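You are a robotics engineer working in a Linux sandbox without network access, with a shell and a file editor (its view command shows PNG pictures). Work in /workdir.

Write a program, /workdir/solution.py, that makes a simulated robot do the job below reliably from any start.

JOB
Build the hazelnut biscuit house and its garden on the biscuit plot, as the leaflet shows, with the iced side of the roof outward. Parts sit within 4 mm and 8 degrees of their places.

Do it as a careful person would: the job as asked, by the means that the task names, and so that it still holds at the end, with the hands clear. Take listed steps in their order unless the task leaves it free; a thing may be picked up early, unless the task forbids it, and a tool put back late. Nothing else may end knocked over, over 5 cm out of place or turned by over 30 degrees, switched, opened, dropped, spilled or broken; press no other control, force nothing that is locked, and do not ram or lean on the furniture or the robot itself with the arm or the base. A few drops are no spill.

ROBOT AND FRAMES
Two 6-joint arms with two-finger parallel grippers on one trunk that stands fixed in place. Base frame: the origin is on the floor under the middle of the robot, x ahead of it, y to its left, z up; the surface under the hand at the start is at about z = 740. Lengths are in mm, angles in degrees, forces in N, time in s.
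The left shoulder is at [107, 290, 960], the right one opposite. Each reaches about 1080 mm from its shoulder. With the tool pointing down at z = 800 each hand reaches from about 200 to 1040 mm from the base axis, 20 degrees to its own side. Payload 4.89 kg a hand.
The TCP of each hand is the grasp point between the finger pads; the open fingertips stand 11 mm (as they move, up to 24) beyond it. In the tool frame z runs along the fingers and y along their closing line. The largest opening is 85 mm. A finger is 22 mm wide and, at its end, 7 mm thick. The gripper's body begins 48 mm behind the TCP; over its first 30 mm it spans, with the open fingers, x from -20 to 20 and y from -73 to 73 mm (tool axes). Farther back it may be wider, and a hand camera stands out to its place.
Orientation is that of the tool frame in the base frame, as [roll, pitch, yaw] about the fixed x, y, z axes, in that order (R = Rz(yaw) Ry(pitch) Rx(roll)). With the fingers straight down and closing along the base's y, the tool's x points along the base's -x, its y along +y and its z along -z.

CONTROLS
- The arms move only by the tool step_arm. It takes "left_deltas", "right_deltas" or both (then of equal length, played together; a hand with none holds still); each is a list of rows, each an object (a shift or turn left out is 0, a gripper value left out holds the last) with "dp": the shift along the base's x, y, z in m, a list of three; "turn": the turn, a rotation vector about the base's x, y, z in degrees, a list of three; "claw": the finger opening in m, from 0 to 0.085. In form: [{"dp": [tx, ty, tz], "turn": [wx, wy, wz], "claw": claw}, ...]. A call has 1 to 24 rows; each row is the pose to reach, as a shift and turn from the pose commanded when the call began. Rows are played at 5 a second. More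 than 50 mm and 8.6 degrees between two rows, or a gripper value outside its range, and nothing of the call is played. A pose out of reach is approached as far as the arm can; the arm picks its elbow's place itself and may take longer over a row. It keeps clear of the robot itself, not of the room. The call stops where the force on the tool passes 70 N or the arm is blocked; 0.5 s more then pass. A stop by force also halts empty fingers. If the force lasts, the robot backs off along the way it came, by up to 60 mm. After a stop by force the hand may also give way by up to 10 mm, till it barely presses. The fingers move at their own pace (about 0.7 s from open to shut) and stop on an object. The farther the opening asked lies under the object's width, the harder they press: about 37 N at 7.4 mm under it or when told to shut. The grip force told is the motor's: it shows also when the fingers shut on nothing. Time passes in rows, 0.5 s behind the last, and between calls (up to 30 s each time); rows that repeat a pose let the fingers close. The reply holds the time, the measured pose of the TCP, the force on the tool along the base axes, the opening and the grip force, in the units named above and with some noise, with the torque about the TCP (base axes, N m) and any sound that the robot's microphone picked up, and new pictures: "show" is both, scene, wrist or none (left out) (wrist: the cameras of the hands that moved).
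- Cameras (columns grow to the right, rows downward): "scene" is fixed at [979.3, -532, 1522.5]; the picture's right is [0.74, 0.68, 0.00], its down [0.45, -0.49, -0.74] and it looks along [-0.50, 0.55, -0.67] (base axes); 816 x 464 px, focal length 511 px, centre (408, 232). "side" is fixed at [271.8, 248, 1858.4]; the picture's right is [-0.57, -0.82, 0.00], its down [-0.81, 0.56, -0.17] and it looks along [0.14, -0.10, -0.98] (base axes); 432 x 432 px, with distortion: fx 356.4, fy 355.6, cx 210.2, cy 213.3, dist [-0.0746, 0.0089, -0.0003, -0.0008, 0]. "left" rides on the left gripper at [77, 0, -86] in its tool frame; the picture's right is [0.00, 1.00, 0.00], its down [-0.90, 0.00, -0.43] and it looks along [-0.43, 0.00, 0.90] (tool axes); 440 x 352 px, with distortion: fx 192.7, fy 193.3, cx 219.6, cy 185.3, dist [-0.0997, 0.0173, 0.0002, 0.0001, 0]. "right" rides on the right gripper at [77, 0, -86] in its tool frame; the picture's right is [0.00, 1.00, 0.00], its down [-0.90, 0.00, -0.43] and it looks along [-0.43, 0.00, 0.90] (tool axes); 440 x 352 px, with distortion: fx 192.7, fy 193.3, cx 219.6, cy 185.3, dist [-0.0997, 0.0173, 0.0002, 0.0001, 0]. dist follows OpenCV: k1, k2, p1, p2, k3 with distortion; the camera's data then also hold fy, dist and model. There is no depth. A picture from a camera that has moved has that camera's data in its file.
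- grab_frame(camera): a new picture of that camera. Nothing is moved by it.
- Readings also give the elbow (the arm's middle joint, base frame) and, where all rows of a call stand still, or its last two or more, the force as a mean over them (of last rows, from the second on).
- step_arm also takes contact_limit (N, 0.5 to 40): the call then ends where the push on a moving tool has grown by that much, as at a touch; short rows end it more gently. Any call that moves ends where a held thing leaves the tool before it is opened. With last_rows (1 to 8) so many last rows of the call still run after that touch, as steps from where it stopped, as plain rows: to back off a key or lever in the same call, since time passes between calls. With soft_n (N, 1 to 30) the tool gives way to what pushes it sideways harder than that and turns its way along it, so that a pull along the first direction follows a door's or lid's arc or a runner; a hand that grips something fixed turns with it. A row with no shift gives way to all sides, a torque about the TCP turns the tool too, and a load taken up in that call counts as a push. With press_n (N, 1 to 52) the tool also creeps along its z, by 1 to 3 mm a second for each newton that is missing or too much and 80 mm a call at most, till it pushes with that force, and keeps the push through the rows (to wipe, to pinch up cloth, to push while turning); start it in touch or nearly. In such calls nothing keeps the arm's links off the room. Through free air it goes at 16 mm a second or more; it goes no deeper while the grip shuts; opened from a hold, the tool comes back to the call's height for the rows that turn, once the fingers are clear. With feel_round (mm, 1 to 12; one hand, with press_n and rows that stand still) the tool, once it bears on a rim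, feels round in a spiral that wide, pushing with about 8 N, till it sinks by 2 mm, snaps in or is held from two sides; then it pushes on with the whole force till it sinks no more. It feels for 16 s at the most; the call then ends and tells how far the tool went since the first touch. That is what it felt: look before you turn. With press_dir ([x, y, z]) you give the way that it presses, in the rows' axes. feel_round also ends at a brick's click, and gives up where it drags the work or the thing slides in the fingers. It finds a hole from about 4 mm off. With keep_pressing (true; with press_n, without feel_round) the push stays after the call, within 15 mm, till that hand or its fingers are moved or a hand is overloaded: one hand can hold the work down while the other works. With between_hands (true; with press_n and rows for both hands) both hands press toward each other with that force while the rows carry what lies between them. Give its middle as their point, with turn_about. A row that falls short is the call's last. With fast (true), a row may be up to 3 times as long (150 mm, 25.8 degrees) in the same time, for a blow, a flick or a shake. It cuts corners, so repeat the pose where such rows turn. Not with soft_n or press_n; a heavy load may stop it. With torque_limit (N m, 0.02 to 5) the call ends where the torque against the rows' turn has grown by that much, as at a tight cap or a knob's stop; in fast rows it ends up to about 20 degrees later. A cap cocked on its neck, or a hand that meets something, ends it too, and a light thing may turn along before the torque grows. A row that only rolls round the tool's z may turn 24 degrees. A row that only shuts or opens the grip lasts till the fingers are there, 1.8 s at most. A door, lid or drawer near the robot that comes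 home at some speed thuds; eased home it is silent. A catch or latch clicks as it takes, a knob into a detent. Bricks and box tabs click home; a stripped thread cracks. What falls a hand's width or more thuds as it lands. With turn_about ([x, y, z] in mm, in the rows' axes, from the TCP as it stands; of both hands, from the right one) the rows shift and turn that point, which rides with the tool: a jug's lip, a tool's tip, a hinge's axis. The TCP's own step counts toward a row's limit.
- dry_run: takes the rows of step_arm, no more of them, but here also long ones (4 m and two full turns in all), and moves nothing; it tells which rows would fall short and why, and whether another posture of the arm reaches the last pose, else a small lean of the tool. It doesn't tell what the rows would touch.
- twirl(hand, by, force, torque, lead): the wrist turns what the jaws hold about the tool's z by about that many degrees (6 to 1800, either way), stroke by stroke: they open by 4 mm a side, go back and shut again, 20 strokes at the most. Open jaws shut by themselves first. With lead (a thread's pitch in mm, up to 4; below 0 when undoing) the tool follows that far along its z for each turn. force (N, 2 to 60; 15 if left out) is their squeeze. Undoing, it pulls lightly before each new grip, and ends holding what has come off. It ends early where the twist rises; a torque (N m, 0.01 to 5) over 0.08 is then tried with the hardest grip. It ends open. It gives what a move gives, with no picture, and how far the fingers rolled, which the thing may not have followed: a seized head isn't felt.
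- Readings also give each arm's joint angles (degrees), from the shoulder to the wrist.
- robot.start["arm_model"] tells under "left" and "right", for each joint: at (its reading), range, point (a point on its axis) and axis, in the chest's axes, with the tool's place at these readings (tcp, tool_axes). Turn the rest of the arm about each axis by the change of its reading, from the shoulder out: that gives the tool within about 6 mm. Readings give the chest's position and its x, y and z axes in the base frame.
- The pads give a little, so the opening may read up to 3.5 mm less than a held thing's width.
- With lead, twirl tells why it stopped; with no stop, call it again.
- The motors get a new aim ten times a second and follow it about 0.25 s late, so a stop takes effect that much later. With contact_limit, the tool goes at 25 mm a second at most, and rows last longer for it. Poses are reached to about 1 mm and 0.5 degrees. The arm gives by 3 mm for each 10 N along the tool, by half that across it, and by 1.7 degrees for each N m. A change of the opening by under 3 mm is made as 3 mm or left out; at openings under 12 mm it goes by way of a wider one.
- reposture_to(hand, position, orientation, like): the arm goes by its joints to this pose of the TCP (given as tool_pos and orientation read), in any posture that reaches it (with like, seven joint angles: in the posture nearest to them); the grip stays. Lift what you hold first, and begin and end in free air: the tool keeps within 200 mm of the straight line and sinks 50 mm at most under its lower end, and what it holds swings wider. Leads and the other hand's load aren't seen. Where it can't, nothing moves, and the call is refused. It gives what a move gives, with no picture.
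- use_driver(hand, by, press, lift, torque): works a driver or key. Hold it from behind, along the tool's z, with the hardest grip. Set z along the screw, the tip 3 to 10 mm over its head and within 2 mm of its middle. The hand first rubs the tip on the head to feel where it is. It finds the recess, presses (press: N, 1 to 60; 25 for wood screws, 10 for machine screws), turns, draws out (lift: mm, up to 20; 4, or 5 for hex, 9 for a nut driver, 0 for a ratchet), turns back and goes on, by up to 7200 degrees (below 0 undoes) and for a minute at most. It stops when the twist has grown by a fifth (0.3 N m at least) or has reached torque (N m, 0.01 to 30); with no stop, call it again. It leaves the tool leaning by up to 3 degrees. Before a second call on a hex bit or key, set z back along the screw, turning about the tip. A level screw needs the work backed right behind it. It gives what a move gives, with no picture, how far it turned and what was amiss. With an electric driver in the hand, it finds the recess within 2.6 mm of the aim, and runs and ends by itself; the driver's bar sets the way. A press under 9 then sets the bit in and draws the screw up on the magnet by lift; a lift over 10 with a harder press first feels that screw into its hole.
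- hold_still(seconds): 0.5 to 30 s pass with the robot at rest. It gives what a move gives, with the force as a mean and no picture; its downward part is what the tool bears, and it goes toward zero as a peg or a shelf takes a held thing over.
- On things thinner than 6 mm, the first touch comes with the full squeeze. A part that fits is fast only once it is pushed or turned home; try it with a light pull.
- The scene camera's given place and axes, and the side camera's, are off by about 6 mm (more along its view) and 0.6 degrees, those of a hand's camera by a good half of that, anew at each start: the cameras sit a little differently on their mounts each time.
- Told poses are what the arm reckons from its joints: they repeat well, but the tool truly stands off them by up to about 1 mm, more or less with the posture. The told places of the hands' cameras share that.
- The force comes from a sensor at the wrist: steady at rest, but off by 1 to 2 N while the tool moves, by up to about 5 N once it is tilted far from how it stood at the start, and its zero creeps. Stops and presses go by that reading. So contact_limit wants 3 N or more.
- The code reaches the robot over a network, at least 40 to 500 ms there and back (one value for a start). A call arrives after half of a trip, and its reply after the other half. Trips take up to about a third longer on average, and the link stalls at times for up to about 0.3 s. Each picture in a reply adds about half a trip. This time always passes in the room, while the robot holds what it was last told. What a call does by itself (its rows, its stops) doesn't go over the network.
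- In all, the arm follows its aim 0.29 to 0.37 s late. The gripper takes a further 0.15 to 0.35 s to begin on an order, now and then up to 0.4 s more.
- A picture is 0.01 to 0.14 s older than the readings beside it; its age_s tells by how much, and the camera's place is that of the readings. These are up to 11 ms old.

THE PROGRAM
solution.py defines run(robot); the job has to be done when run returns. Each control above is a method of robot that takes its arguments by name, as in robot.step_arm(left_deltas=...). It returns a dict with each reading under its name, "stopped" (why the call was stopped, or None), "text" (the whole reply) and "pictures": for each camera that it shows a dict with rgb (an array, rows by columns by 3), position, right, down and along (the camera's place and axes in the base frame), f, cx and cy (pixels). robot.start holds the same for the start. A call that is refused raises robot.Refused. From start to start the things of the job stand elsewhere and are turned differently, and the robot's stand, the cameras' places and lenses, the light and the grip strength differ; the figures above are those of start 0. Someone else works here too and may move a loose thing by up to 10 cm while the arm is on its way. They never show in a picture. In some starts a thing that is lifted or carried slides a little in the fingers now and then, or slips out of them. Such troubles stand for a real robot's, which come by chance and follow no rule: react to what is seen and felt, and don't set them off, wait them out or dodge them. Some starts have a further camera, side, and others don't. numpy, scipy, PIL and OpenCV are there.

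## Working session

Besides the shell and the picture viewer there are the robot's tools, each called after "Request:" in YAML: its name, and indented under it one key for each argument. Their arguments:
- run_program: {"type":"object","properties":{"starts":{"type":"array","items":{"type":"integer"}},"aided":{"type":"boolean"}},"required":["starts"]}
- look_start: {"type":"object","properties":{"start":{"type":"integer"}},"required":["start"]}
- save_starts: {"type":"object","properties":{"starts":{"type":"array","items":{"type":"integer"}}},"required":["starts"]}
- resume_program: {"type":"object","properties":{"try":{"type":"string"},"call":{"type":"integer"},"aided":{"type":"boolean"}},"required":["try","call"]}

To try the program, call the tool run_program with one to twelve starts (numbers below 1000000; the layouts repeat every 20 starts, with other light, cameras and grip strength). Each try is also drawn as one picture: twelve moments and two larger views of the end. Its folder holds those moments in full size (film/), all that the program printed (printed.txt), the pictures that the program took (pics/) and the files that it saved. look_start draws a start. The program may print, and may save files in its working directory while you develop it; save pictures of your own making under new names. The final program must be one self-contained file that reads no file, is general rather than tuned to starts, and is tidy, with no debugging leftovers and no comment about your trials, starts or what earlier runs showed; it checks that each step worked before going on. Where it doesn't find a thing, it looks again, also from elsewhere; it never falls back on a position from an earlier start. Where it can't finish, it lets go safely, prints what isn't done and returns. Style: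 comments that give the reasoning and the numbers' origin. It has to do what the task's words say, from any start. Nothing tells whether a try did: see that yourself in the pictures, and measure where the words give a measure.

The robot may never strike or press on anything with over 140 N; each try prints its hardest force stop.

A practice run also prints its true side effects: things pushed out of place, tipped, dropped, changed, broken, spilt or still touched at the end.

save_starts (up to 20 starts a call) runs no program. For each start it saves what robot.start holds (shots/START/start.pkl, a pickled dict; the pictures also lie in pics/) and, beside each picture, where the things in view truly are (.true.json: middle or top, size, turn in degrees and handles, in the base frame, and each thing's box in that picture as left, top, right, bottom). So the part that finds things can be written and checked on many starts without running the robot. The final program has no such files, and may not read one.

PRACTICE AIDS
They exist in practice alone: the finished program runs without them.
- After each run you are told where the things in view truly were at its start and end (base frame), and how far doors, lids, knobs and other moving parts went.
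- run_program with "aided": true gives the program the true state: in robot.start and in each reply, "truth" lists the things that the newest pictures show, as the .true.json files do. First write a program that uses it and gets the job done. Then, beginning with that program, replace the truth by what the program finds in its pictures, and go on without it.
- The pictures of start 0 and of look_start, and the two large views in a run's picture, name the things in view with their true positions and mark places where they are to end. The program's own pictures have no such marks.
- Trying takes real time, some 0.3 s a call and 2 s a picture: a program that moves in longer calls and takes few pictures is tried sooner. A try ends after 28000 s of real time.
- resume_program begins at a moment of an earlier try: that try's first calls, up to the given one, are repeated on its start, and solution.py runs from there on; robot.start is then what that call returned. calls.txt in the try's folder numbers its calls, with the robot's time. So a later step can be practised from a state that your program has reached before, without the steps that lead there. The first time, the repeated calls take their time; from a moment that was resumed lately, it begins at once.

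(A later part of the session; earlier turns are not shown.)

```bash
cd /workdir/dev; cat lg.sh; cat notes.py; W=170 ./lg.sh 041_start204 460 800 | head -150
```

```text
#!/bin/bash
# lg.sh run from to : compact log between two robot times
awk -v a=$2 -v b=${3:-99999} '$1+0>=a && $1+0<=b && $1 ~ /^[0-9.]+$/' /workdir/runs/$1/log.txt | sed -E "s/\[ +/[/g; s/ +/ /g; s#/along/follow##; s#/follow##; s/\{'contact_limit': ([0-9.]+)\}/L\1/; s/'//g; s/dp \[[^]]*\] //; s/stopped in row ([0-9]+) \([a-z ]*\): the force on the tool changed.*/TOUCH \1/" | { [ -n "$F" ] && cat || grep -v " fit "; } | cut -c1-${W:-190}
# nt.py run... : notes per step
import sys,re,glob
for r in sys.argv[1:]:
  for d in sorted(glob.glob('/workdir/runs/'+r)):
    out=d.split('/')[-1]; last=None; prev=None; n=0
    for l in open(d+'/log.txt'):
        m=re.search(r'===== (.*)',l); t=l.split()[0].split('.')[0] if l.split() else ''
        if m:
            if m.group(1)!=last: out+='\n%s %s:'%(t,m.group(1))
            last=m.group(1); continue
        m=re.search(r'NOTE (.*)',l)
        if m:
            s=m.group(1)
            s=re.sub(r'^[A-Z][a-z ]+: ','',s); s=re.sub(r'np.float64|array|the |[\[\]()\']','',s); s=re.sub(r' +',' ',s)
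            if s.startswith('SIMULATED'): s='DROP@'+('ins' if 'insert' in s else 'bring' if 'bring' in s else 'lift'); prev='x'; out+=' '+s; skip=1; continue
            if 'slipped' in s and prev=='x': prev=None; continue
            m=re.match(r'found (.*?) (\d+)\. (-?\d+)\. (\d+)\. up ?(\S+) (\S+) (\S+) ?err ?(.*?) ?pictures to (\d+)',s)
            if m:
                e=m.group(8); e='' if e=='None' else ' e%.0f'%sum(float(x)**2 for x in e.split())**.5
                s='F%s(z%s y%.1f%s)'%(m.group(9),m.group(4),abs(float(m.group(6))),e)
            m=re.match(r'relay (\w)\w+, (\S+), ?(\S+)',s)
            if m: s='R0' if s=='relay None' else 'R%s%s/%s'%m.groups()
            s=re.sub(r'(doorway |window )?(gable|wall|roof|door|roll|chimney|foot|crown|fence|post)\b ?','',s) if 'GIVEN' not in s and 'not seen at' not in s else s
            s=s.replace('fingers met something on their way to','MET').replace('has to be laid down at a better spot','RELOC').replace('is not found','NF').replace('no hold fits on','NOHOLD').replace('is not seen where it should be','UNSEEN').replace('was not gripped','NOGRIP').replace('there is no room for fingers at','NOROOM').replace('slipped out of fingers','SLIP').replace('is not where it was','GONE').replace('does not go in','NOTIN').replace('is not seen at its place','AMISS').replace('relay None','R0').rstrip('. ')
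            if s==prev: out+='+'
            else: out+=' '+s
            prev=s
    print(out)
 462.1 #289 r views 6 -> [559. -228.1 930.7] [180. 0.3 94.8] F [-0.2 0.5 0. ] w 31.5 0.2 
 464.2 #290 picture 61 right build/close_views/views/view
 464.2 #292 r views 5 -> [468.5 -235.2 931.7] [-180. -0.4 94.8] F [0.4 0.5 -0.1] w 31.5 0.0 
 466.3 #293 picture 62 right build/close_views/views/view
 466.3 icing 0.1338156892612338
 466.3 icing 0.13281802942819892
 466.3 ===== left fir foot
 466.3 #294 r travel 14 -> [349.8 -429.2 1099.9] [179.9 0. -179.7] F [0.2 0.6 -0.1] w 85.1 0.0 
 471.3 #296 l views 14 -> [537.5 322.3 856.7] [-179.9 -0.3 -92.4] F [-0.6 0.5 0.5] w 21.3 0.1 
 475.0 #297 picture 63 left seize/close_views/views/view
 475.0 #299 l views 5 -> [626.7 318.3 856.9] [179.9 0.2 -92. ] F [-0.9 0.1 0.3] w 21.3 0.1 
 477.1 #300 picture 64 left seize/close_views/views/view
 477.1 #301 l travel 5 -> [581. 285.4 834.8] [180. 0.2 -91.9] F [-0.7 0.1 0.8] w 20.7 0.0 
 479.2 #302 l close_on/feel 11 L4 -> [581.1 285.7 796.1] [179.8 -0.3 -92.4] F [-0.4 0. 0.7] w 20.7 0.0 
 482.2 #303 l grip/fingers 2 -> [581. 285.7 796.1] [179.8 -0.3 -92.4] F [-0.4 0. 1.1] w 6.8 1.5 
 483.8 #304 l grip/fingers 2 -> [581. 285.7 796.1] [179.8 -0.3 -92.4] F [-0.1 -0.3 1. ] w 14.1 0.0 
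 485.4 #305 l grip/fingers 2 -> [581. 285.7 796.1] [179.8 -0.3 -92.4] F [-0.4 -0.1 0.7] w 6.8 2.2 
 486.9 #306 l grip/fingers 2 -> [581. 285.7 796.1] [179.8 -0.3 -92.4] F [-0.2 0. 0.9] w 14.1 0.1 
 488.3 #307 l grip/fingers 2 -> [581. 285.7 796.1] [179.8 -0.3 -92.4] F [-0.3 0. 1.1] w 6.8 2.5 
 489.9 #308 l grip/fingers 2 -> [581. 285.7 796.1] [179.8 -0.3 -92.4] F [0. -0.1 0.6] w 14.1 0.0 
 491.5 #309 l grip/fingers 2 -> [581. 285.7 796.1] [179.8 -0.3 -92.4] F [-0.2 -0.2 0.6] w 6.8 18.8 
 493.2 #310 l straight 5 -> [580.8 285.6 840.4] [179.8 -0.3 -92.4] F [-0.5 0.4 0. ] w 6.8 19.1 
 495.0 #311 l bring 24 -> [574.5 140.9 876.5] [-180. -0.1 -117.9] F [-0.5 0.6 0.5] w 4.8 0.0 stopped in row 8 (left hand): the held thing left the tool; the commanded pos
 497.5 !!!!! TROUBLE the foot slipped out of the fingers
 497.5 NOTE Left fir foot: the foot slipped out of the fingers.
 497.5 #312 l free_hands/fingers 2 -> [574.3 140.7 876.4] [-179.9 -0.2 -118. ] F [-0.7 0.8 0.5] w 10.1 0.1 
 499.1 #314 l straight 9 -> [573.8 140.7 961.8] [-179.9 -0.2 -118. ] F [-1. 0.4 -0.1] w 10.1 0.1 
 501.8 #316 l views 11 -> [617. 141.1 941.5] [-180. 0.1 -179.8] F [-0.9 0.4 0.3] w 84.7 0.0 
 505.1 #317 picture 65 left find/look_about/views/view
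 505.1 #319 l views 7 -> [615.4 50.2 917.2] [149.8 0.1 -180. ] F [0.1 1.4 0.9] w 84.7 0.0 
 507.7 #320 picture 66 left find/look_about/views/view
 507.7 #322 l views 8 -> [702.3 141.2 896.4] [-179.5 -30. 179.7] F [-1. 0.5 1. ] w 84.7 0.0 
 510.4 #323 picture 67 left find/look_about/views/view
 510.4 #325 l views 8 -> [615.8 231.3 918.3] [-150.3 -0.1 -179.9] F [-1. -0.5 -0.1] w 84.7 0.0 
 513.1 #326 picture 68 left find/look_about/views/view
 513.1 #328 l views 8 -> [520. 141. 937.7] [-179.9 30.1 180. ] F [0. 0.2 0. ] w 84.7 0.1 
 515.9 #329 picture 69 left find/look_about/views/view
 515.9 !!!!! TROUBLE the foot is not found
 515.9 NOTE Left fir foot: the foot is not found.
 515.9 #331 l straight 9 -> [497.3 141. 1016.3] [-179.8 30. 180. ] F [-0.3 0.1 -0.7] w 84.7 0.1 
 523.8 #333 l views 7 -> [616.3 140.5 941.5] [179.9 -0.3 179.9] F [-0.4 0.3 0.1] w 84.7 0.1 
 526.3 #334 picture 70 left find/look_about/views/view
 526.3 #336 l views 7 -> [677.1 79. 902.8] [157.8 -20.4 -176. ] F [-0.3 0.8 1.2] w 84.7 0.0 
 528.8 #337 picture 71 left find/look_about/views/view
 528.8 #339 l views 8 -> [678.6 202.9 902.6] [-157.7 -20.6 175.9] F [-1.1 -0.7 0.1] w 84.7 0.1 
 531.6 #340 picture 72 left find/look_about/views/view
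 531.6 #342 l views 8 -> [548. 208. 932.6] [-158.1 20.7 -176. ] F [-0.4 -0.1 -0.4] w 84.7 0.1 
 534.3 #343 picture 73 left find/look_about/views/view
 534.3 #345 l views 8 -> [550. 73.1 931.5] [158.1 20.9 176. ] F [-0.2 0.8 0.8] w 84.7 0.0 
 537.0 #346 picture 74 left find/look_about/views/view
 537.0 #348 l views 13 -> [815.2 255.8 941.7] [179.9 -0.2 180. ] F [-0.4 0.3 1. ] w 84.7 0.0 
 545.9 #349 picture 75 left find/look_about/views/view
 545.9 #351 l views 14 -> [732.2 292.4 938.7] [177. 29.8 129. ] F [-0.6 -0.6 -0.8] w 84.7 0.0 
 549.8 #352 picture 76 left find/look_about/views/view
 549.8 #354 l views 15 -> [748.3 189.5 932.1] [157.9 20.7 176. ] F [-0.3 0.9 0.1] w 84.7 0.1 
 554.0 #355 picture 77 left find/look_about/views/view
 554.0 #357 l views 9 -> [616.5 370.4 941.5] [179.8 0.1 -179.9] F [-0.7 -0.4 0.2] w 84.7 0.0 
 561.2 #358 picture 78 left find/look_about/views/view
 561.2 #360 l views 7 -> [677.1 309.2 902.6] [157.8 -20.8 -175.7] F [-0.7 0.8 0.9] w 84.7 0.0 
 563.8 #361 picture 79 left find/look_about/views/view
 563.8 #363 l views 8 -> [550. 303.6 932.5] [157.8 20.7 175.8] F [0.3 0.3 -0.1] w 84.7 0.1 
 566.5 #364 picture 80 left find/look_about/views/view
 566.5 #366 l views 7 -> [652.5 352.2 846.2] [180. 0.1 180. ] F [-0.5 -0.5 0.4] w 84.7 0.1 
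 573.7 #367 picture 81 left find/look_about/views/view
 573.7 #369 l views 20 -> [644.8 300. 834.5] [-145.6 5.7 81.5] F [-1. 0.6 0.6] w 84.7 0.0 
 578.9 #370 picture 82 left find/look_about/views/view
 578.9 #372 l views 18 -> [574.3 311.2 849.3] [151.9 22. 124.6] F [-0.2 -0.1 -0.1] w 84.7 0.1 
 583.6 #373 picture 83 left find/look_about/views/view
 583.6 #375 l views 22 -> [634.4 332.8 852.8] [155.9 25.8 -135.7] F [-0.2 0.7 1.1] w 84.7 0.0 
 589.4 #376 picture 84 left find/look_about/views/view
 589.4 NOTE found foot [599. 353. 753.] up [0.01 -0.92 0.39] err None pictures to 84
 589.4 ===== left fir foot
 589.4 #377 l travel 14 -> [349.9 420.2 1099.5] [180. 0.2 -179.9] F [-0.3 0.3 -0.4] w 84.7 0.2 
 604.1 NOTE relay None
 604.1 #379 l views 14 -> [532.6 222.4 856.8] [179.9 0.1 -92.4] F [-0.7 0.5 0.4] w 21.7 0.1 
 610.8 #380 picture 85 left seize/close_views/views/view
 610.8 #382 l views 5 -> [623.1 218.7 857.1] [-179.9 0. -92.3] F [-1.2 0.1 0.3] w 21.7 0.0 
 613.0 #383 picture 86 left seize/close_views/views/view
 613.0 #385 l views 14 -> [540.4 238.2 959.3] [179.9 0. -180. ] F [-0.4 0. -0.4] w 85.1 0.1 
 617.4 #386 picture 87 left rack_has_moved/look_about/views/view
 617.4 #388 l views 6 -> [539.7 147.9 939.7] [155.1 -0.1 -179.8] F [-0.1 1. 0.8] w 85.1 0.0 
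 619.7 #389 picture 88 left rack_has_moved/look_about/views/view
 619.7 #391 l views 7 -> [626.2 239.4 923. ] [-179.8 -25.1 180. ] F [-1.2 0. 0.9] w 85.1 0.1 
 622.2 #392 picture 89 left rack_has_moved/look_about/views/view
 622.2 #394 l views 7 -> [535.9 300.9 981. ] [-165.2 0.1 179.9] F [-0.7 -0.4 -0.1] w 85.1 0.0 
 624.8 #395 picture 90 left rack_has_moved/look_about/views/view
 624.8 #397 l views 7 -> [447.6 237.7 955.9] [-180. 25.1 -179.9] F [-0.5 0.4 -0.2] w 85.1 0.1 
 627.3 #398 picture 91 left rack_has_moved/look_about/views/view
 627.3 !!!!! TROUBLE the foot is not where it was
 627.3 NOTE Left fir foot: the foot is not where it was.
 627.3 #400 l straight 9 -> [428.3 237.4 1037. ] [180. 25. -179.9] F [-0.3 0.4 -0.4] w 85.1 0.1 
 634.7 #402 l views 8 -> [618.6 185.7 941.4] [179.9 0.2 -179.9] F [-1. 0.1 0.5] w 85.1 0.1 
 637.6 #403 picture 92 left find/look_about/views/view
 637.6 #405 l views 7 -> [618.2 94.3 917.7] [150.2 -0.3 179.8] F [-0.3 1.1 0.9] w 85.1 0.1 
 640.2 #406 picture 93 left find/look_about/views/view
 640.2 #408 l views 8 -> [703.9 185.5 896.4] [179.9 -30.1 -179.7] F [-0.7 -0.1 0.6] w 85.1 0.0 
 642.9 #409 picture 94 left find/look_about/views/view
 642.9 #411 l views 15 -> [603.8 247.5 933.5] [-159.8 22.5 134.1] F [-0.8 -0.7 -0.3] w 85.1 0.1 
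 647.1 #412 picture 95 left find/look_about/views/view
 647.1 #414 l views 14 -> [521.9 186.3 937.9] [-179.9 29.9 179.8] F [-0.5 0.1 0. ] w 85.1 0.1 
 651.0 #415 picture 96 left find/look_about/views/view
 651.0 !!!!! TROUBLE the foot is not found
 651.0 NOTE Left fir foot: the foot is not found.
 651.0 #417 l straight 9 -> [499.3 186.2 1017.1] [-179.9 29.9 179.8] F [-0.6 0.2 -0.5] w 85.1 0.1 
 658.4 #419 l views 7 -> [618.3 185.4 941.3] [179.8 0.1 180. ] F [-0.9 -0.1 0.4] w 85.1 0.0 
 660.9 #420 picture 97 left find/look_about/views/view
 660.9 #422 l views 7 -> [680.3 123.3 902.7] [157.9 -20.5 -175.9] F [-0.6 0.7 0.9] w 85.1 0.0 
 663.5 #423 picture 98 left find/look_about/views/view
 663.5 #425 l views 8 -> [680. 247.9 903.4] [-157.7 -20.7 176. ] F [-1.2 -0.8 0. ] w 85.1 0.1 
 666.2 #426 picture 99 left find/look_about/views/view
 666.2 #428 l views 8 -> [550.7 251.5 932.1] [-158.2 20.6 -176. ] F [-0.8 -0.3 -0.5] w 85.1 0.0 
 668.9 #429 picture 100 left find/look_about/views/view
 668.9 #431 l views 8 -> [551.8 118.2 931.4] [158. 20.7 175.7] F [-0.4 0.7 0.2] w 85.1 0.0 
 671.7 #432 picture 101 left find/look_about/views/view
 671.7 #434 l views 13 -> [817.8 300.2 941.8] [179.8 0.1 -179.8] F [-0.8 0.4 0.3] w 85.1 0.1 
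 681.1 #435 picture 102 left find/look_about/views/view
 681.1 #437 l views 13 -> [752.6 318.4 972.9] [178.6 17.6 129.8] F [-0.6 0. -0.5] w 85.1 0.1 
 684.8 #438 picture 103 left find/look_about/views/view
 684.8 #440 l views 14 -> [750.5 233.8 931.7] [157.6 21. 175.7] F [-0.4 1. 0.6] w 85.1 0.0 
 688.7 #441 picture 104 left find/look_about/views/view
 688.7 #443 l views 13 -> [603.8 382.4 941.9] [-180. -0.1 130.1] F [-0.4 0.1 0.1] w 85.1 0.0 
 697.4 #444 picture 105 left find/look_about/views/view
 697.4 #446 l views 13 -> [679.8 354.6 902.2] [157.6 -20.9 -175.9] F [-1. 0.9 1.2] w 85.1 0.1 
 701.2 #447 picture 106 left find/look_about/views/view
 701.2 #449 l views 8 -> [551.6 348. 932.5] [157.8 20.7 175.9] F [0. 0.6 0. ] w 85.1 0.0 
 703.9 #450 picture 107 left find/look_about/views/view
 703.9 #452 l views 7 -> [419.2 299.7 941.7] [-179.9 0. 179.9] F [-0.3 0.8 0.3] w 85.1 0.2 
 709.9 #453 picture 108 left find/look_about/views/view
 709.9 #455 l views 7 -> [480.7 239.1 901.9] [157.5 -20.7 -175.9] F [-1. 0.9 1. ] w 85.1 0.0 
 712.4 #456 picture 109 left find/look_about/views/view
 712.4 #458 l views 14 -> [447.7 318.4 962.7] [-161.6 1.5 130.6] F [-1.2 -0.1 0. ] w 85.1 0.1 
 716.4 #459 picture 110 left find/look_about/views/view
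 716.4 #461 l views 12 -> [368.5 346.8 969.2] [-167.3 12.8 -178.7] F [-0.9 -0.1 -0.5] w 85.1 0.0 
 720.1 #462 picture 111 left find/look_about/views/view
 720.1 #464 l views 7 -> [352.1 233.4 932.3] [158. 20.6 176. ] F [-0.3 0.7 0.2] w 85.1 0.1 
 722.7 #465 picture 112 left find/look_about/views/view
 722.7 #467 l views 7 -> [420. 70.5 942. ] [179.9 0. 179.9] F [-1.2 0.5 -0.5] w 85.1 0.0 
 729.7 #468 picture 113 left find/look_about/views/view
 729.7 #470 l views 7 -> [480. 9. 902.4] [157.9 -20.8 -176. ] F [-0.6 0.9 0.6] w 85.1 0.0 
 732.3 #471 picture 114 left find/look_about/views/view
 732.3 #473 l views 8 -> [481. 131.3 902.5] [-157.8 -20.6 176.1] F [-1.4 -0.4 0. ] w 85.1 0.0 
 735.1 #474 picture 115 left find/look_about/views/view
 735.1 #476 l views 8 -> [351.8 137.3 932.3] [-157.8 20.5 -176. ] F [-0.9 -0.4 -0.6] w 85.1 0.0 
 737.8 #477 picture 116 left find/look_about/views/view
 737.8 #479 l views 8 -> [352.6 3.1 932.2] [157.5 21. 175.7] F [-0.6 1. 0.5] w 85.1 0.0 
 740.5 #480 picture 117 left find/look_about/views/view
 740.5 #481 l travel 14 -> [349.4 420.8 1099.9] [-179.9 -0.2 -179.9] F [-0.9 0. 0.4] w 85.1 0.0 
 749.2 #483 r views 15 -> [618. -44.6 941.2] [179.9 0. -179.7] F [-0.2 0. 0.2] w 85.1 0.1 
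 753.2 #484 picture 118 right find/look_about/views/view
 753.2 #486 r views 7 -> [680.3 -106.6 903.2] [158.1 -20.8 -176.5] F [-1. 1.2 0.4] w 85.1 0.0 
```

```bash
cd /workdir/dev; cat parts/80_build.py
```

```text
# ----------------------------------------------------------------------------- building

# Where to try, across and along the pads, after landing on a rim.  Slots are 1 mm wider than the
# panels and their tabs are chamfered lengthwise; the rods have half a millimetre all round.
PANEL_PROBES = [(0, 0), (0, 0), (0.7, 0), (-0.7, 0), (0, 1.2), (0, -1.2), (1.4, 0), (-1.4, 0), (0.9, 1.5),
                (-0.9, -1.5), (0.9, -1.5), (-0.9, 1.5), (2.1, 0), (-2.1, 0), (0, 3), (0, -3), (0, 0)]
ROD_PROBES = [(0, 0), (0, 1.1), (0, -1.1), (0.9, 0.55), (-0.9, -0.55), (0.9, -0.55), (-0.9, 0.55), (0, 0),
              *ring(0, 0, 2.0, 10), (0, 0), *ring(0, 0, 3.0, 14)]
# The squeeze that is enough for the hollow wafer rods, and how far under their width the jaws may be asked.
GRIPS = {"roll": (0.75, 1.3), "chimney": (1.9, 1.6)}


class Builder(Planner):
    """Picks and places the parts."""

    def grip(self, hand, kind, grasp):
        """Closes the jaws a little more at each try, till they hold the part lightly.

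        Asked a millimetre under a thing's width they give 2 to 5 N.  From about 1.4 mm on they may
        give eight times that, and biscuit dents at 27 N: so only weak jaws are asked for more.
        """
        # The pads end short of the tips, and these are 4 mm farther apart: that tells on a flat part's edges.
        edgewise = grasp.width > RODS.get(kind, 7.0)
        enough, most = GRIPS.get(kind, (3.0, 7.5 if edgewise else 3.5))
        under, last = 1.0, -1.0
        while True:
            hand.fingers(grasp.width - under)
            if hand.squeeze < last + 0.5:           # the first tries also push the part to the middle
                under += 0.5 if edgewise and hand.squeeze < 0.3 else 0.25
            last = hand.squeeze
            if last > enough or under > most:
                hand.firmness = last
                return last > enough / 2 and hand.opening < grasp.width + 3
            hand.fingers(min(grasp.open, grasp.width + 7))

    def close_on(self, hand, grasp, body, probes=(0,)):
        """Goes in along a grasp's approach and grips; where a finger lands on something, it tries a little aside."""
        above, tool = hand.pose, body.pose @ grasp.pose
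        for aside in probes:
            goal = tool @ shift(y=aside)
            hand.feel((grasp.backed(goal, 9), 20), (goal, 20 if len(probes) == 1 else 10), limit=4)
            if np.linalg.norm((hand.pose - goal)[:3, 3]) < 2:
                break
            hand.straight(above, speed=40)
        else:
            raise Trouble(f"the fingers met something on their way to the {body.kind}")
        if not self.grip(hand, body.kind, grasp):
            hand.fingers(grasp.open)
            hand.straight(above)
            raise Trouble(f"the {body.kind} was not gripped")
        # The pads square the part up; only within their plane does it stay as it stood.
        meant = inverse(grasp.pose)
        by, spin = between(meant, inverse(hand.pose) @ body.pose)
        hand.load, hand.home = part(body.kind, moved(meant, by * (1, 0, 1), spin * (0, 1, 0))), hand.pose

    def seize(self, hold, body):
        """Looks closely at a part in a rack, or at a loose one, then comes down on it and grips it."""
        scene, (_, hand, grasp, tool) = self.scene, hold
        rack, entry = scene.rack_of(body)
        self.failed.append(tool)
        views = self.close_views(hand, tool, grasp.open)
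        if not views:
            raise Trouble(f"there is no view of the {body.kind}")
        fit = self.fit_spare(views, body)
        if fit.support < 0.3:
            if entry is not None and self.rack_has_moved(rack):
                raise Trouble("the rack has been moved")
            raise Astray(f"the {body.kind} is not where it was", body)
        seen, obstacles = body.at(fit.pose), scene.among(scene.bodies([body]))
        if entry is None:
            body.pose = seen.pose = settled(seen, obstacles).pose
        elif body.kind == "roof" and icing(views, seen, obstacles.bodies) < -0.05:
            entry.pose = entry.pose @ turn(z=180)
            raise Trouble("the roof panel faces the other way")
        tool = seen.pose @ grasp.pose
        if obstacles.clearance(tool, grasp.open) < -1:
            why = f"there is no room for the fingers at the {body.kind}"
            raise Trouble(why) if entry is None else Astray(why, body)
        self.travel(hand, grasp.backed(tool, grasp.stand_off(body.kind)), grasp.open)
        self.close_on(hand, grasp, seen, (0, 1, -1, 2, -2, 3.2, -3.2) if entry is None else (0,))
        self.failed.pop()
        scene.take(body)

    def pick(self, hold, body):
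        """Grips a part and lifts it: straight up, unless it lies under something."""
        hand, loose = hold.hand, body in self.scene.loose
        self.seize(hold, body)
        obstacles, points = self.scene.obstacles(), carry(hand.held.pose, body.shape.points)

        def room(way):
            return way[2] + sum(min(3.0, obstacles.clearance(moved(hand.pose, by * way), hand.opening),
                                    *(other.distance(points + by * way).min() for other in obstacles.bodies))
                                for by in (5, 12, 22, 35))

        ways = [UP, -hand.pose[:3, 2]] + [unit(np.append(aside, 1)) for aside in ring(0, 0, 1, 8)]
        hand.straight(moved(hand.pose, (max(ways, key=room) if loose else UP) * max(hand.depth + 13, 30)), speed=60)

    def hand_over(self, choice, placings):
        """Passes a held part to the other hand, planning anew if it has swung in the fingers; gives the placing."""
        for _ in range(3):
            _, give, take, placing = choice
            giver, taker, kind = give.hand, take.hand, give.hand.load.kind
            self.bring(giver, give.tool)
            views = self.close_views(taker, take.tool, take.grasp.open)
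            fit = self.fit_held(views, giver) if views else None
            if fit is None or credence(fit) < 0.55:
                raise Trouble(f"the {kind} is not clearly seen in the hand")
            giver.load.pose, tool = inverse(giver.pose) @ fit.pose, fit.pose @ take.grasp.pose
            grasp = give.grasp.turned(inverse(give.grasp.pose @ giver.load.pose))
            if np.linalg.norm(between(take.tool, tool)[1]) < 12 and room_beside(grasp, take.grasp) > 1:
                above = take.grasp.backed(tool, take.grasp.stand_off(kind))
                taker.straight(above @ shift(z=-15), above, claw=take.grasp.open)
                self.close_on(taker, take.grasp, giver.held)
                giver.fingers(grasp.open)
                clear = grasp.backed(giver.pose, grasp.stand_off(kind) + 10)
                giver.straight(clear, clear @ shift(z=-70), speed=80)
                return placing
            self.park(taker)
            choice = self.relay(giver.held, [give._replace(grasp=grasp)], placings)
            if choice is None:
                break
        raise Trouble(f"the {kind} cannot be handed over as it hangs")

    def fetch(self, step):
        """Gets a spare part into a hand so that it can be placed; fallen ones first, as they lie in the way."""
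        scene = self.scene
        spares = [body for body in scene.spares() if body.kind == step.kind]
        fallen = sorted((body for body in spares if body in scene.loose), key=lambda body: -body.centre[2])[:1]
        placings = self.placings(step, fallen)
        self.make_room(part(step.kind, scene.plot @ step.release), 4 if placings else 35, fallen)
        choice = self.direct(fallen or spares, placings)
        if choice is None and fallen:
            body = fallen[0]
            for hand in self.hands:
                self.park(hand)
            passing = self.relay(body, self.rescues(body), placings)
            if passing is not None:
                self.pick(passing[0], body)
                return self.hand_over(passing, placings)
            self.make_room(body, 30, fallen)
            if scene.ground()[1].distance(body.centre) > 35:        # off the plot it can wait till its like are used
                choice = self.direct([spare for spare in spares if spare is not body], self.placings(step))
            if choice is None:
                self.move_aside(body, placings)
                raise Astray(f"no hold fits on the {body.kind} as it lies", body)
        if choice is None:
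            raise Trouble(f"no hold fits on the {step.kind}")
        body, pick, placing = choice
        self.pick(pick, body)
        return placing

    def make_room(self, body, margin, spared):
        """Moves other fallen parts away from a part or a place."""
        scene = self.scene
        for other in scene.loose:
            own = [step for step in STEPS if step.kind == other.kind and step not in scene.built]
            if own and other not in spared and other.distance(carry(body.pose, body.shape.points)).min() < margin:
                self.move_aside(other, self.placings(own[0], [other]))

    def move_aside(self, body, placings):
        """Lays a loose part down at a better spot, or slides it there; that ends the try, as it has to be seen anew."""
        for hand in self.hands:
            self.park(hand)
        choice = self.clearing(body, self.rescues(body), placings)
        if choice is not None:
            pick, spot = choice
            self.pick(pick, body)
            pick.hand.home = spot
            raise Trouble(f"the {body.kind} has to be laid down at a better spot")
        choice = self.sliding(body, placings)
        if choice is not None:
            self.slide(body, *choice)
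            raise Astray(f"the {body.kind} had to be slid to a better spot", body)

    def slide(self, body, hand, tool, by):
        """Presses lightly on a part with the fingertips and draws it along; rubber grips it better than the table."""
        self.travel(hand, tool @ shift(z=-25), TIP_GAP)
        hand.feel((tool @ shift(z=-5), 20), (tool @ shift(z=10), 8), limit=3)
        start, rows = hand.pose, int(np.linalg.norm(by) / 6) + 1
        hand.follow([moved(start, by * k / rows) for k in range(rows + 1)], press_n=4, press_dir=[0, 0, -1])
        body.pose = moved(body.pose, (hand.pose - start)[:3, 3] * (1, 1, 0))
        hand.straight(moved(hand.pose, UP * 30), speed=60)

    def insert(self, hand, step, target):
        """Lowers the held part into its place; where it lands on a rim, it tries a little to the side."""
        out, shut, guessed, nearly = self.scene.plot[:3, :3] @ step.way_out, hand.opening, 0.0, 0
        # The camera of the other hand can tell how a panel sits in the fingers, but the dark door
        # hardly shows against them.
        watched = step.kind not in RODS and step.kind != "door"

        def left():
            # A roof panel that lands on its pegs gives way by prying the jaws apart, 2.4 mm for each one.
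            pried = 2.4 * max(hand.opening - shut, 0) if step.kind == "roof" else 0
            return (hand.held.pose - target)[:3, 3] @ out + pried

        for a, b in ROD_PROBES if step.kind in RODS else PANEL_PROBES:
            goal = target @ inverse(hand.load.pose)
            if self.scene.obstacles().clearance(goal, shut) < -4:
                raise Trouble(f"the {step.kind} has slid too far in the fingers")
            goal = moved(goal, a * goal[:3, 1] + b * unit(np.cross(goal[:3, 1], out)))
            # Slowly where the rim would be met, since a hard touch pushes the part up between the pads.
            hand.feel((moved(goal, out * (step.entry + 3)), 20), (moved(goal, out * (step.entry - 2.5)), 5),
                      (moved(goal, -out * (1.5 + min(abs(guessed), 3))), 12), limit=3)
            if left() < min(2.0, step.entry / 4) or step.entry == 0:
                return
            if step.kind == "roof":
                hand.straight(moved(hand.pose, out * (step.entry + 4)), speed=40)
                self.watch(hand)
                continue
            measured = watched and self.watch(hand)
            if not measured and left() > step.entry - 2.5:
                # Taken for the rim, the touch tells how far the part has slid.
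                guessed += left() - step.entry
                hand.load.pose = inverse(hand.pose) @ moved(hand.held.pose, out * (step.entry - left()))
            elif 2 < left() < step.entry - 2.5:
                hand.feel((moved(hand.pose, -out * (left() + 1)), 10), limit=8)
                if measured:
                    self.watch(hand)
            # If it stops twice in its slot, just short of home, the look after letting go decides.
            nearly += left() < min(6.5, step.entry - 2.5)
            if left() < 2.5 or nearly > 1:
                return
            hand.straight(moved(hand.pose, out * max(step.entry + 3 - left(), 12)), speed=40)
        raise Trouble(f"the {step.name} does not go in")

    def let_go(self, hand, slack):
        """Opens just a little, lest the fingers push a neighbour, and draws back along them."""
        depth, other = hand.depth, self.other(hand)
        hand.fingers(hand.opening + slack)
        if not other.parked and self.way(other, other.rest, 85) is not None:
            self.park(other)                        # it has been watching from close by
        hand.straight(hand.pose @ shift(z=-depth - 12), speed=40)

    def put_down(self, hand):
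        """Sets a held part down where it was gripped, or under that spot, and counts it as lost."""
        try:
            hand.straight(moved(hand.pose, UP * (hand.depth + 20)), speed=60)
            self.bring(hand, moved(hand.home, UP * 30))
        except Astray:
            raise
        except Trouble as trouble:
            print(f"Setting the {hand.load.kind} down where the hand is: {trouble}.")
        lowest = carry(hand.held.pose, hand.load.shape.points)[:, 2].min()
        hand.feel((moved(hand.pose, UP * (TABLE - lowest)), 15), limit=3)
        self.scene.lost.append(hand.held)
        self.let_go(hand, 7)

    def free_hands(self):
        """After a trouble: takes the empty hands out of the way, the higher one first, and sets down what is held."""
        for hand in sorted(self.hands, key=lambda hand: (hand.load is not None, -hand.pose[2, 3])):
            if hand.load is not None:
                self.put_down(hand)
            if hand.opening < 78:
                hand.fingers(hand.opening + 5)
            self.back_off(hand)
            if not self.other(hand).parked:
                self.park(hand)

    def build(self, step):
        """One step of the leaflet; it counts as done only if the part is then seen at its place."""
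        scene, plan = self.scene, step.after(self.scene.built)
        _, hand, grasp, tool = self.fetch(plan)
        # The symmetric twin of the place that suits this hold, and the part as that twin sees it.
        target = inverse(scene.plot) @ tool @ inverse(grasp.pose)
        hand.load.pose = min((hand.load.pose @ flip for flip in symmetries(hand.load)),
                             key=lambda pose: abs((pose @ grasp.pose)[:3, :3] - np.eye(3)).sum())
        above = scene.plot[:3, :3] @ step.way_out * (plan.entry + max(hand.depth + 5, 16))
        try:
            self.bring(hand, moved(scene.plot @ target @ inverse(hand.load.pose), above))
            in_sight = self.sight_plot([hand.view()], [hand.held])
            if in_sight:
                self.insert(hand, plan, scene.plot @ target)
        except Trouble as trouble:
            self.failed += [tool] * (not isinstance(trouble, Astray))      # a slip is no fault of the hold
            raise
        if not in_sight:
            self.put_down(hand)
            self.seek_plot()
            raise Trouble("the plot was not where it should be")
        tool = hand.pose
        scene.built[step] = step.place
        self.let_go(hand, plan.slack)
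        self.review(self.close_views(hand, tool, grasp.open), step)

    def check(self, bearing):
        """Looks at all that is built from four sides."""
        views = self.look_about(carry(self.scene.plot, (0, 0, 30)), 270, 38, bearing)
        self.sight_plot(views)
        self.review(views)

    def work(self):
        """Does the leaflet's steps in their order; a part that falls is found and picked up again."""
        scene, tries, upset, checked = self.scene, collections.Counter(), False, False

        def attempt(task, most):
            tries[task] += 1
            if tries[task] > most:
                raise Stuck
            return tries[task] - 1

        while True:
            step = scene.step
            try:
                if upset:
                    attempt(("free", step), 40)
                    self.free_hands()
                    upset = False
                if scene.lost:
                    self.find(scene.lost[-1], attempt((scene.lost[-1], tries[step]), 3))
                elif step is not None:
                    fallen = [body for body in scene.loose if body.kind == step.kind]
                    if attempt(step, 15) % 4 == 3 and fallen:
                        raise Astray(f"the {step.kind} may not lie as it was seen", fallen[0])
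                    self.build(step)
                    checked = False
                elif not checked:
                    self.check(45 + 45 * attempt("check", 6))
                    checked = True
                else:
                    return
            except Trouble as trouble:
                print(f"{'Last check' if step is None else step.name.capitalize()}: {trouble}.")
                if isinstance(trouble, Astray):
                    scene.mislay(trouble.body)
                upset = True

    def withdraw(self):
        """Sets down what is still held and takes both hands away."""
        for _ in range(3):
            try:
                if any(hand.load is not None for hand in self.hands):
                    self.free_hands()
                for hand in self.hands:
                    self.park(hand)
                return
            except Trouble as trouble:
                print(f"Withdrawing: {trouble}.")


def run(robot):
    builder = Builder(robot)
    try:
        builder.survey()
        builder.work()
    except Stuck:
        print("Giving up after repeated tries.")
    except Trouble as trouble:
        print(f"Giving up: {trouble}.")
    builder.withdraw()
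    missing = [step.name for step in STEPS if step not in builder.scene.built]
    print("Not done: " + ", ".join(missing) + "." if missing else "The house and its garden are built.")
```

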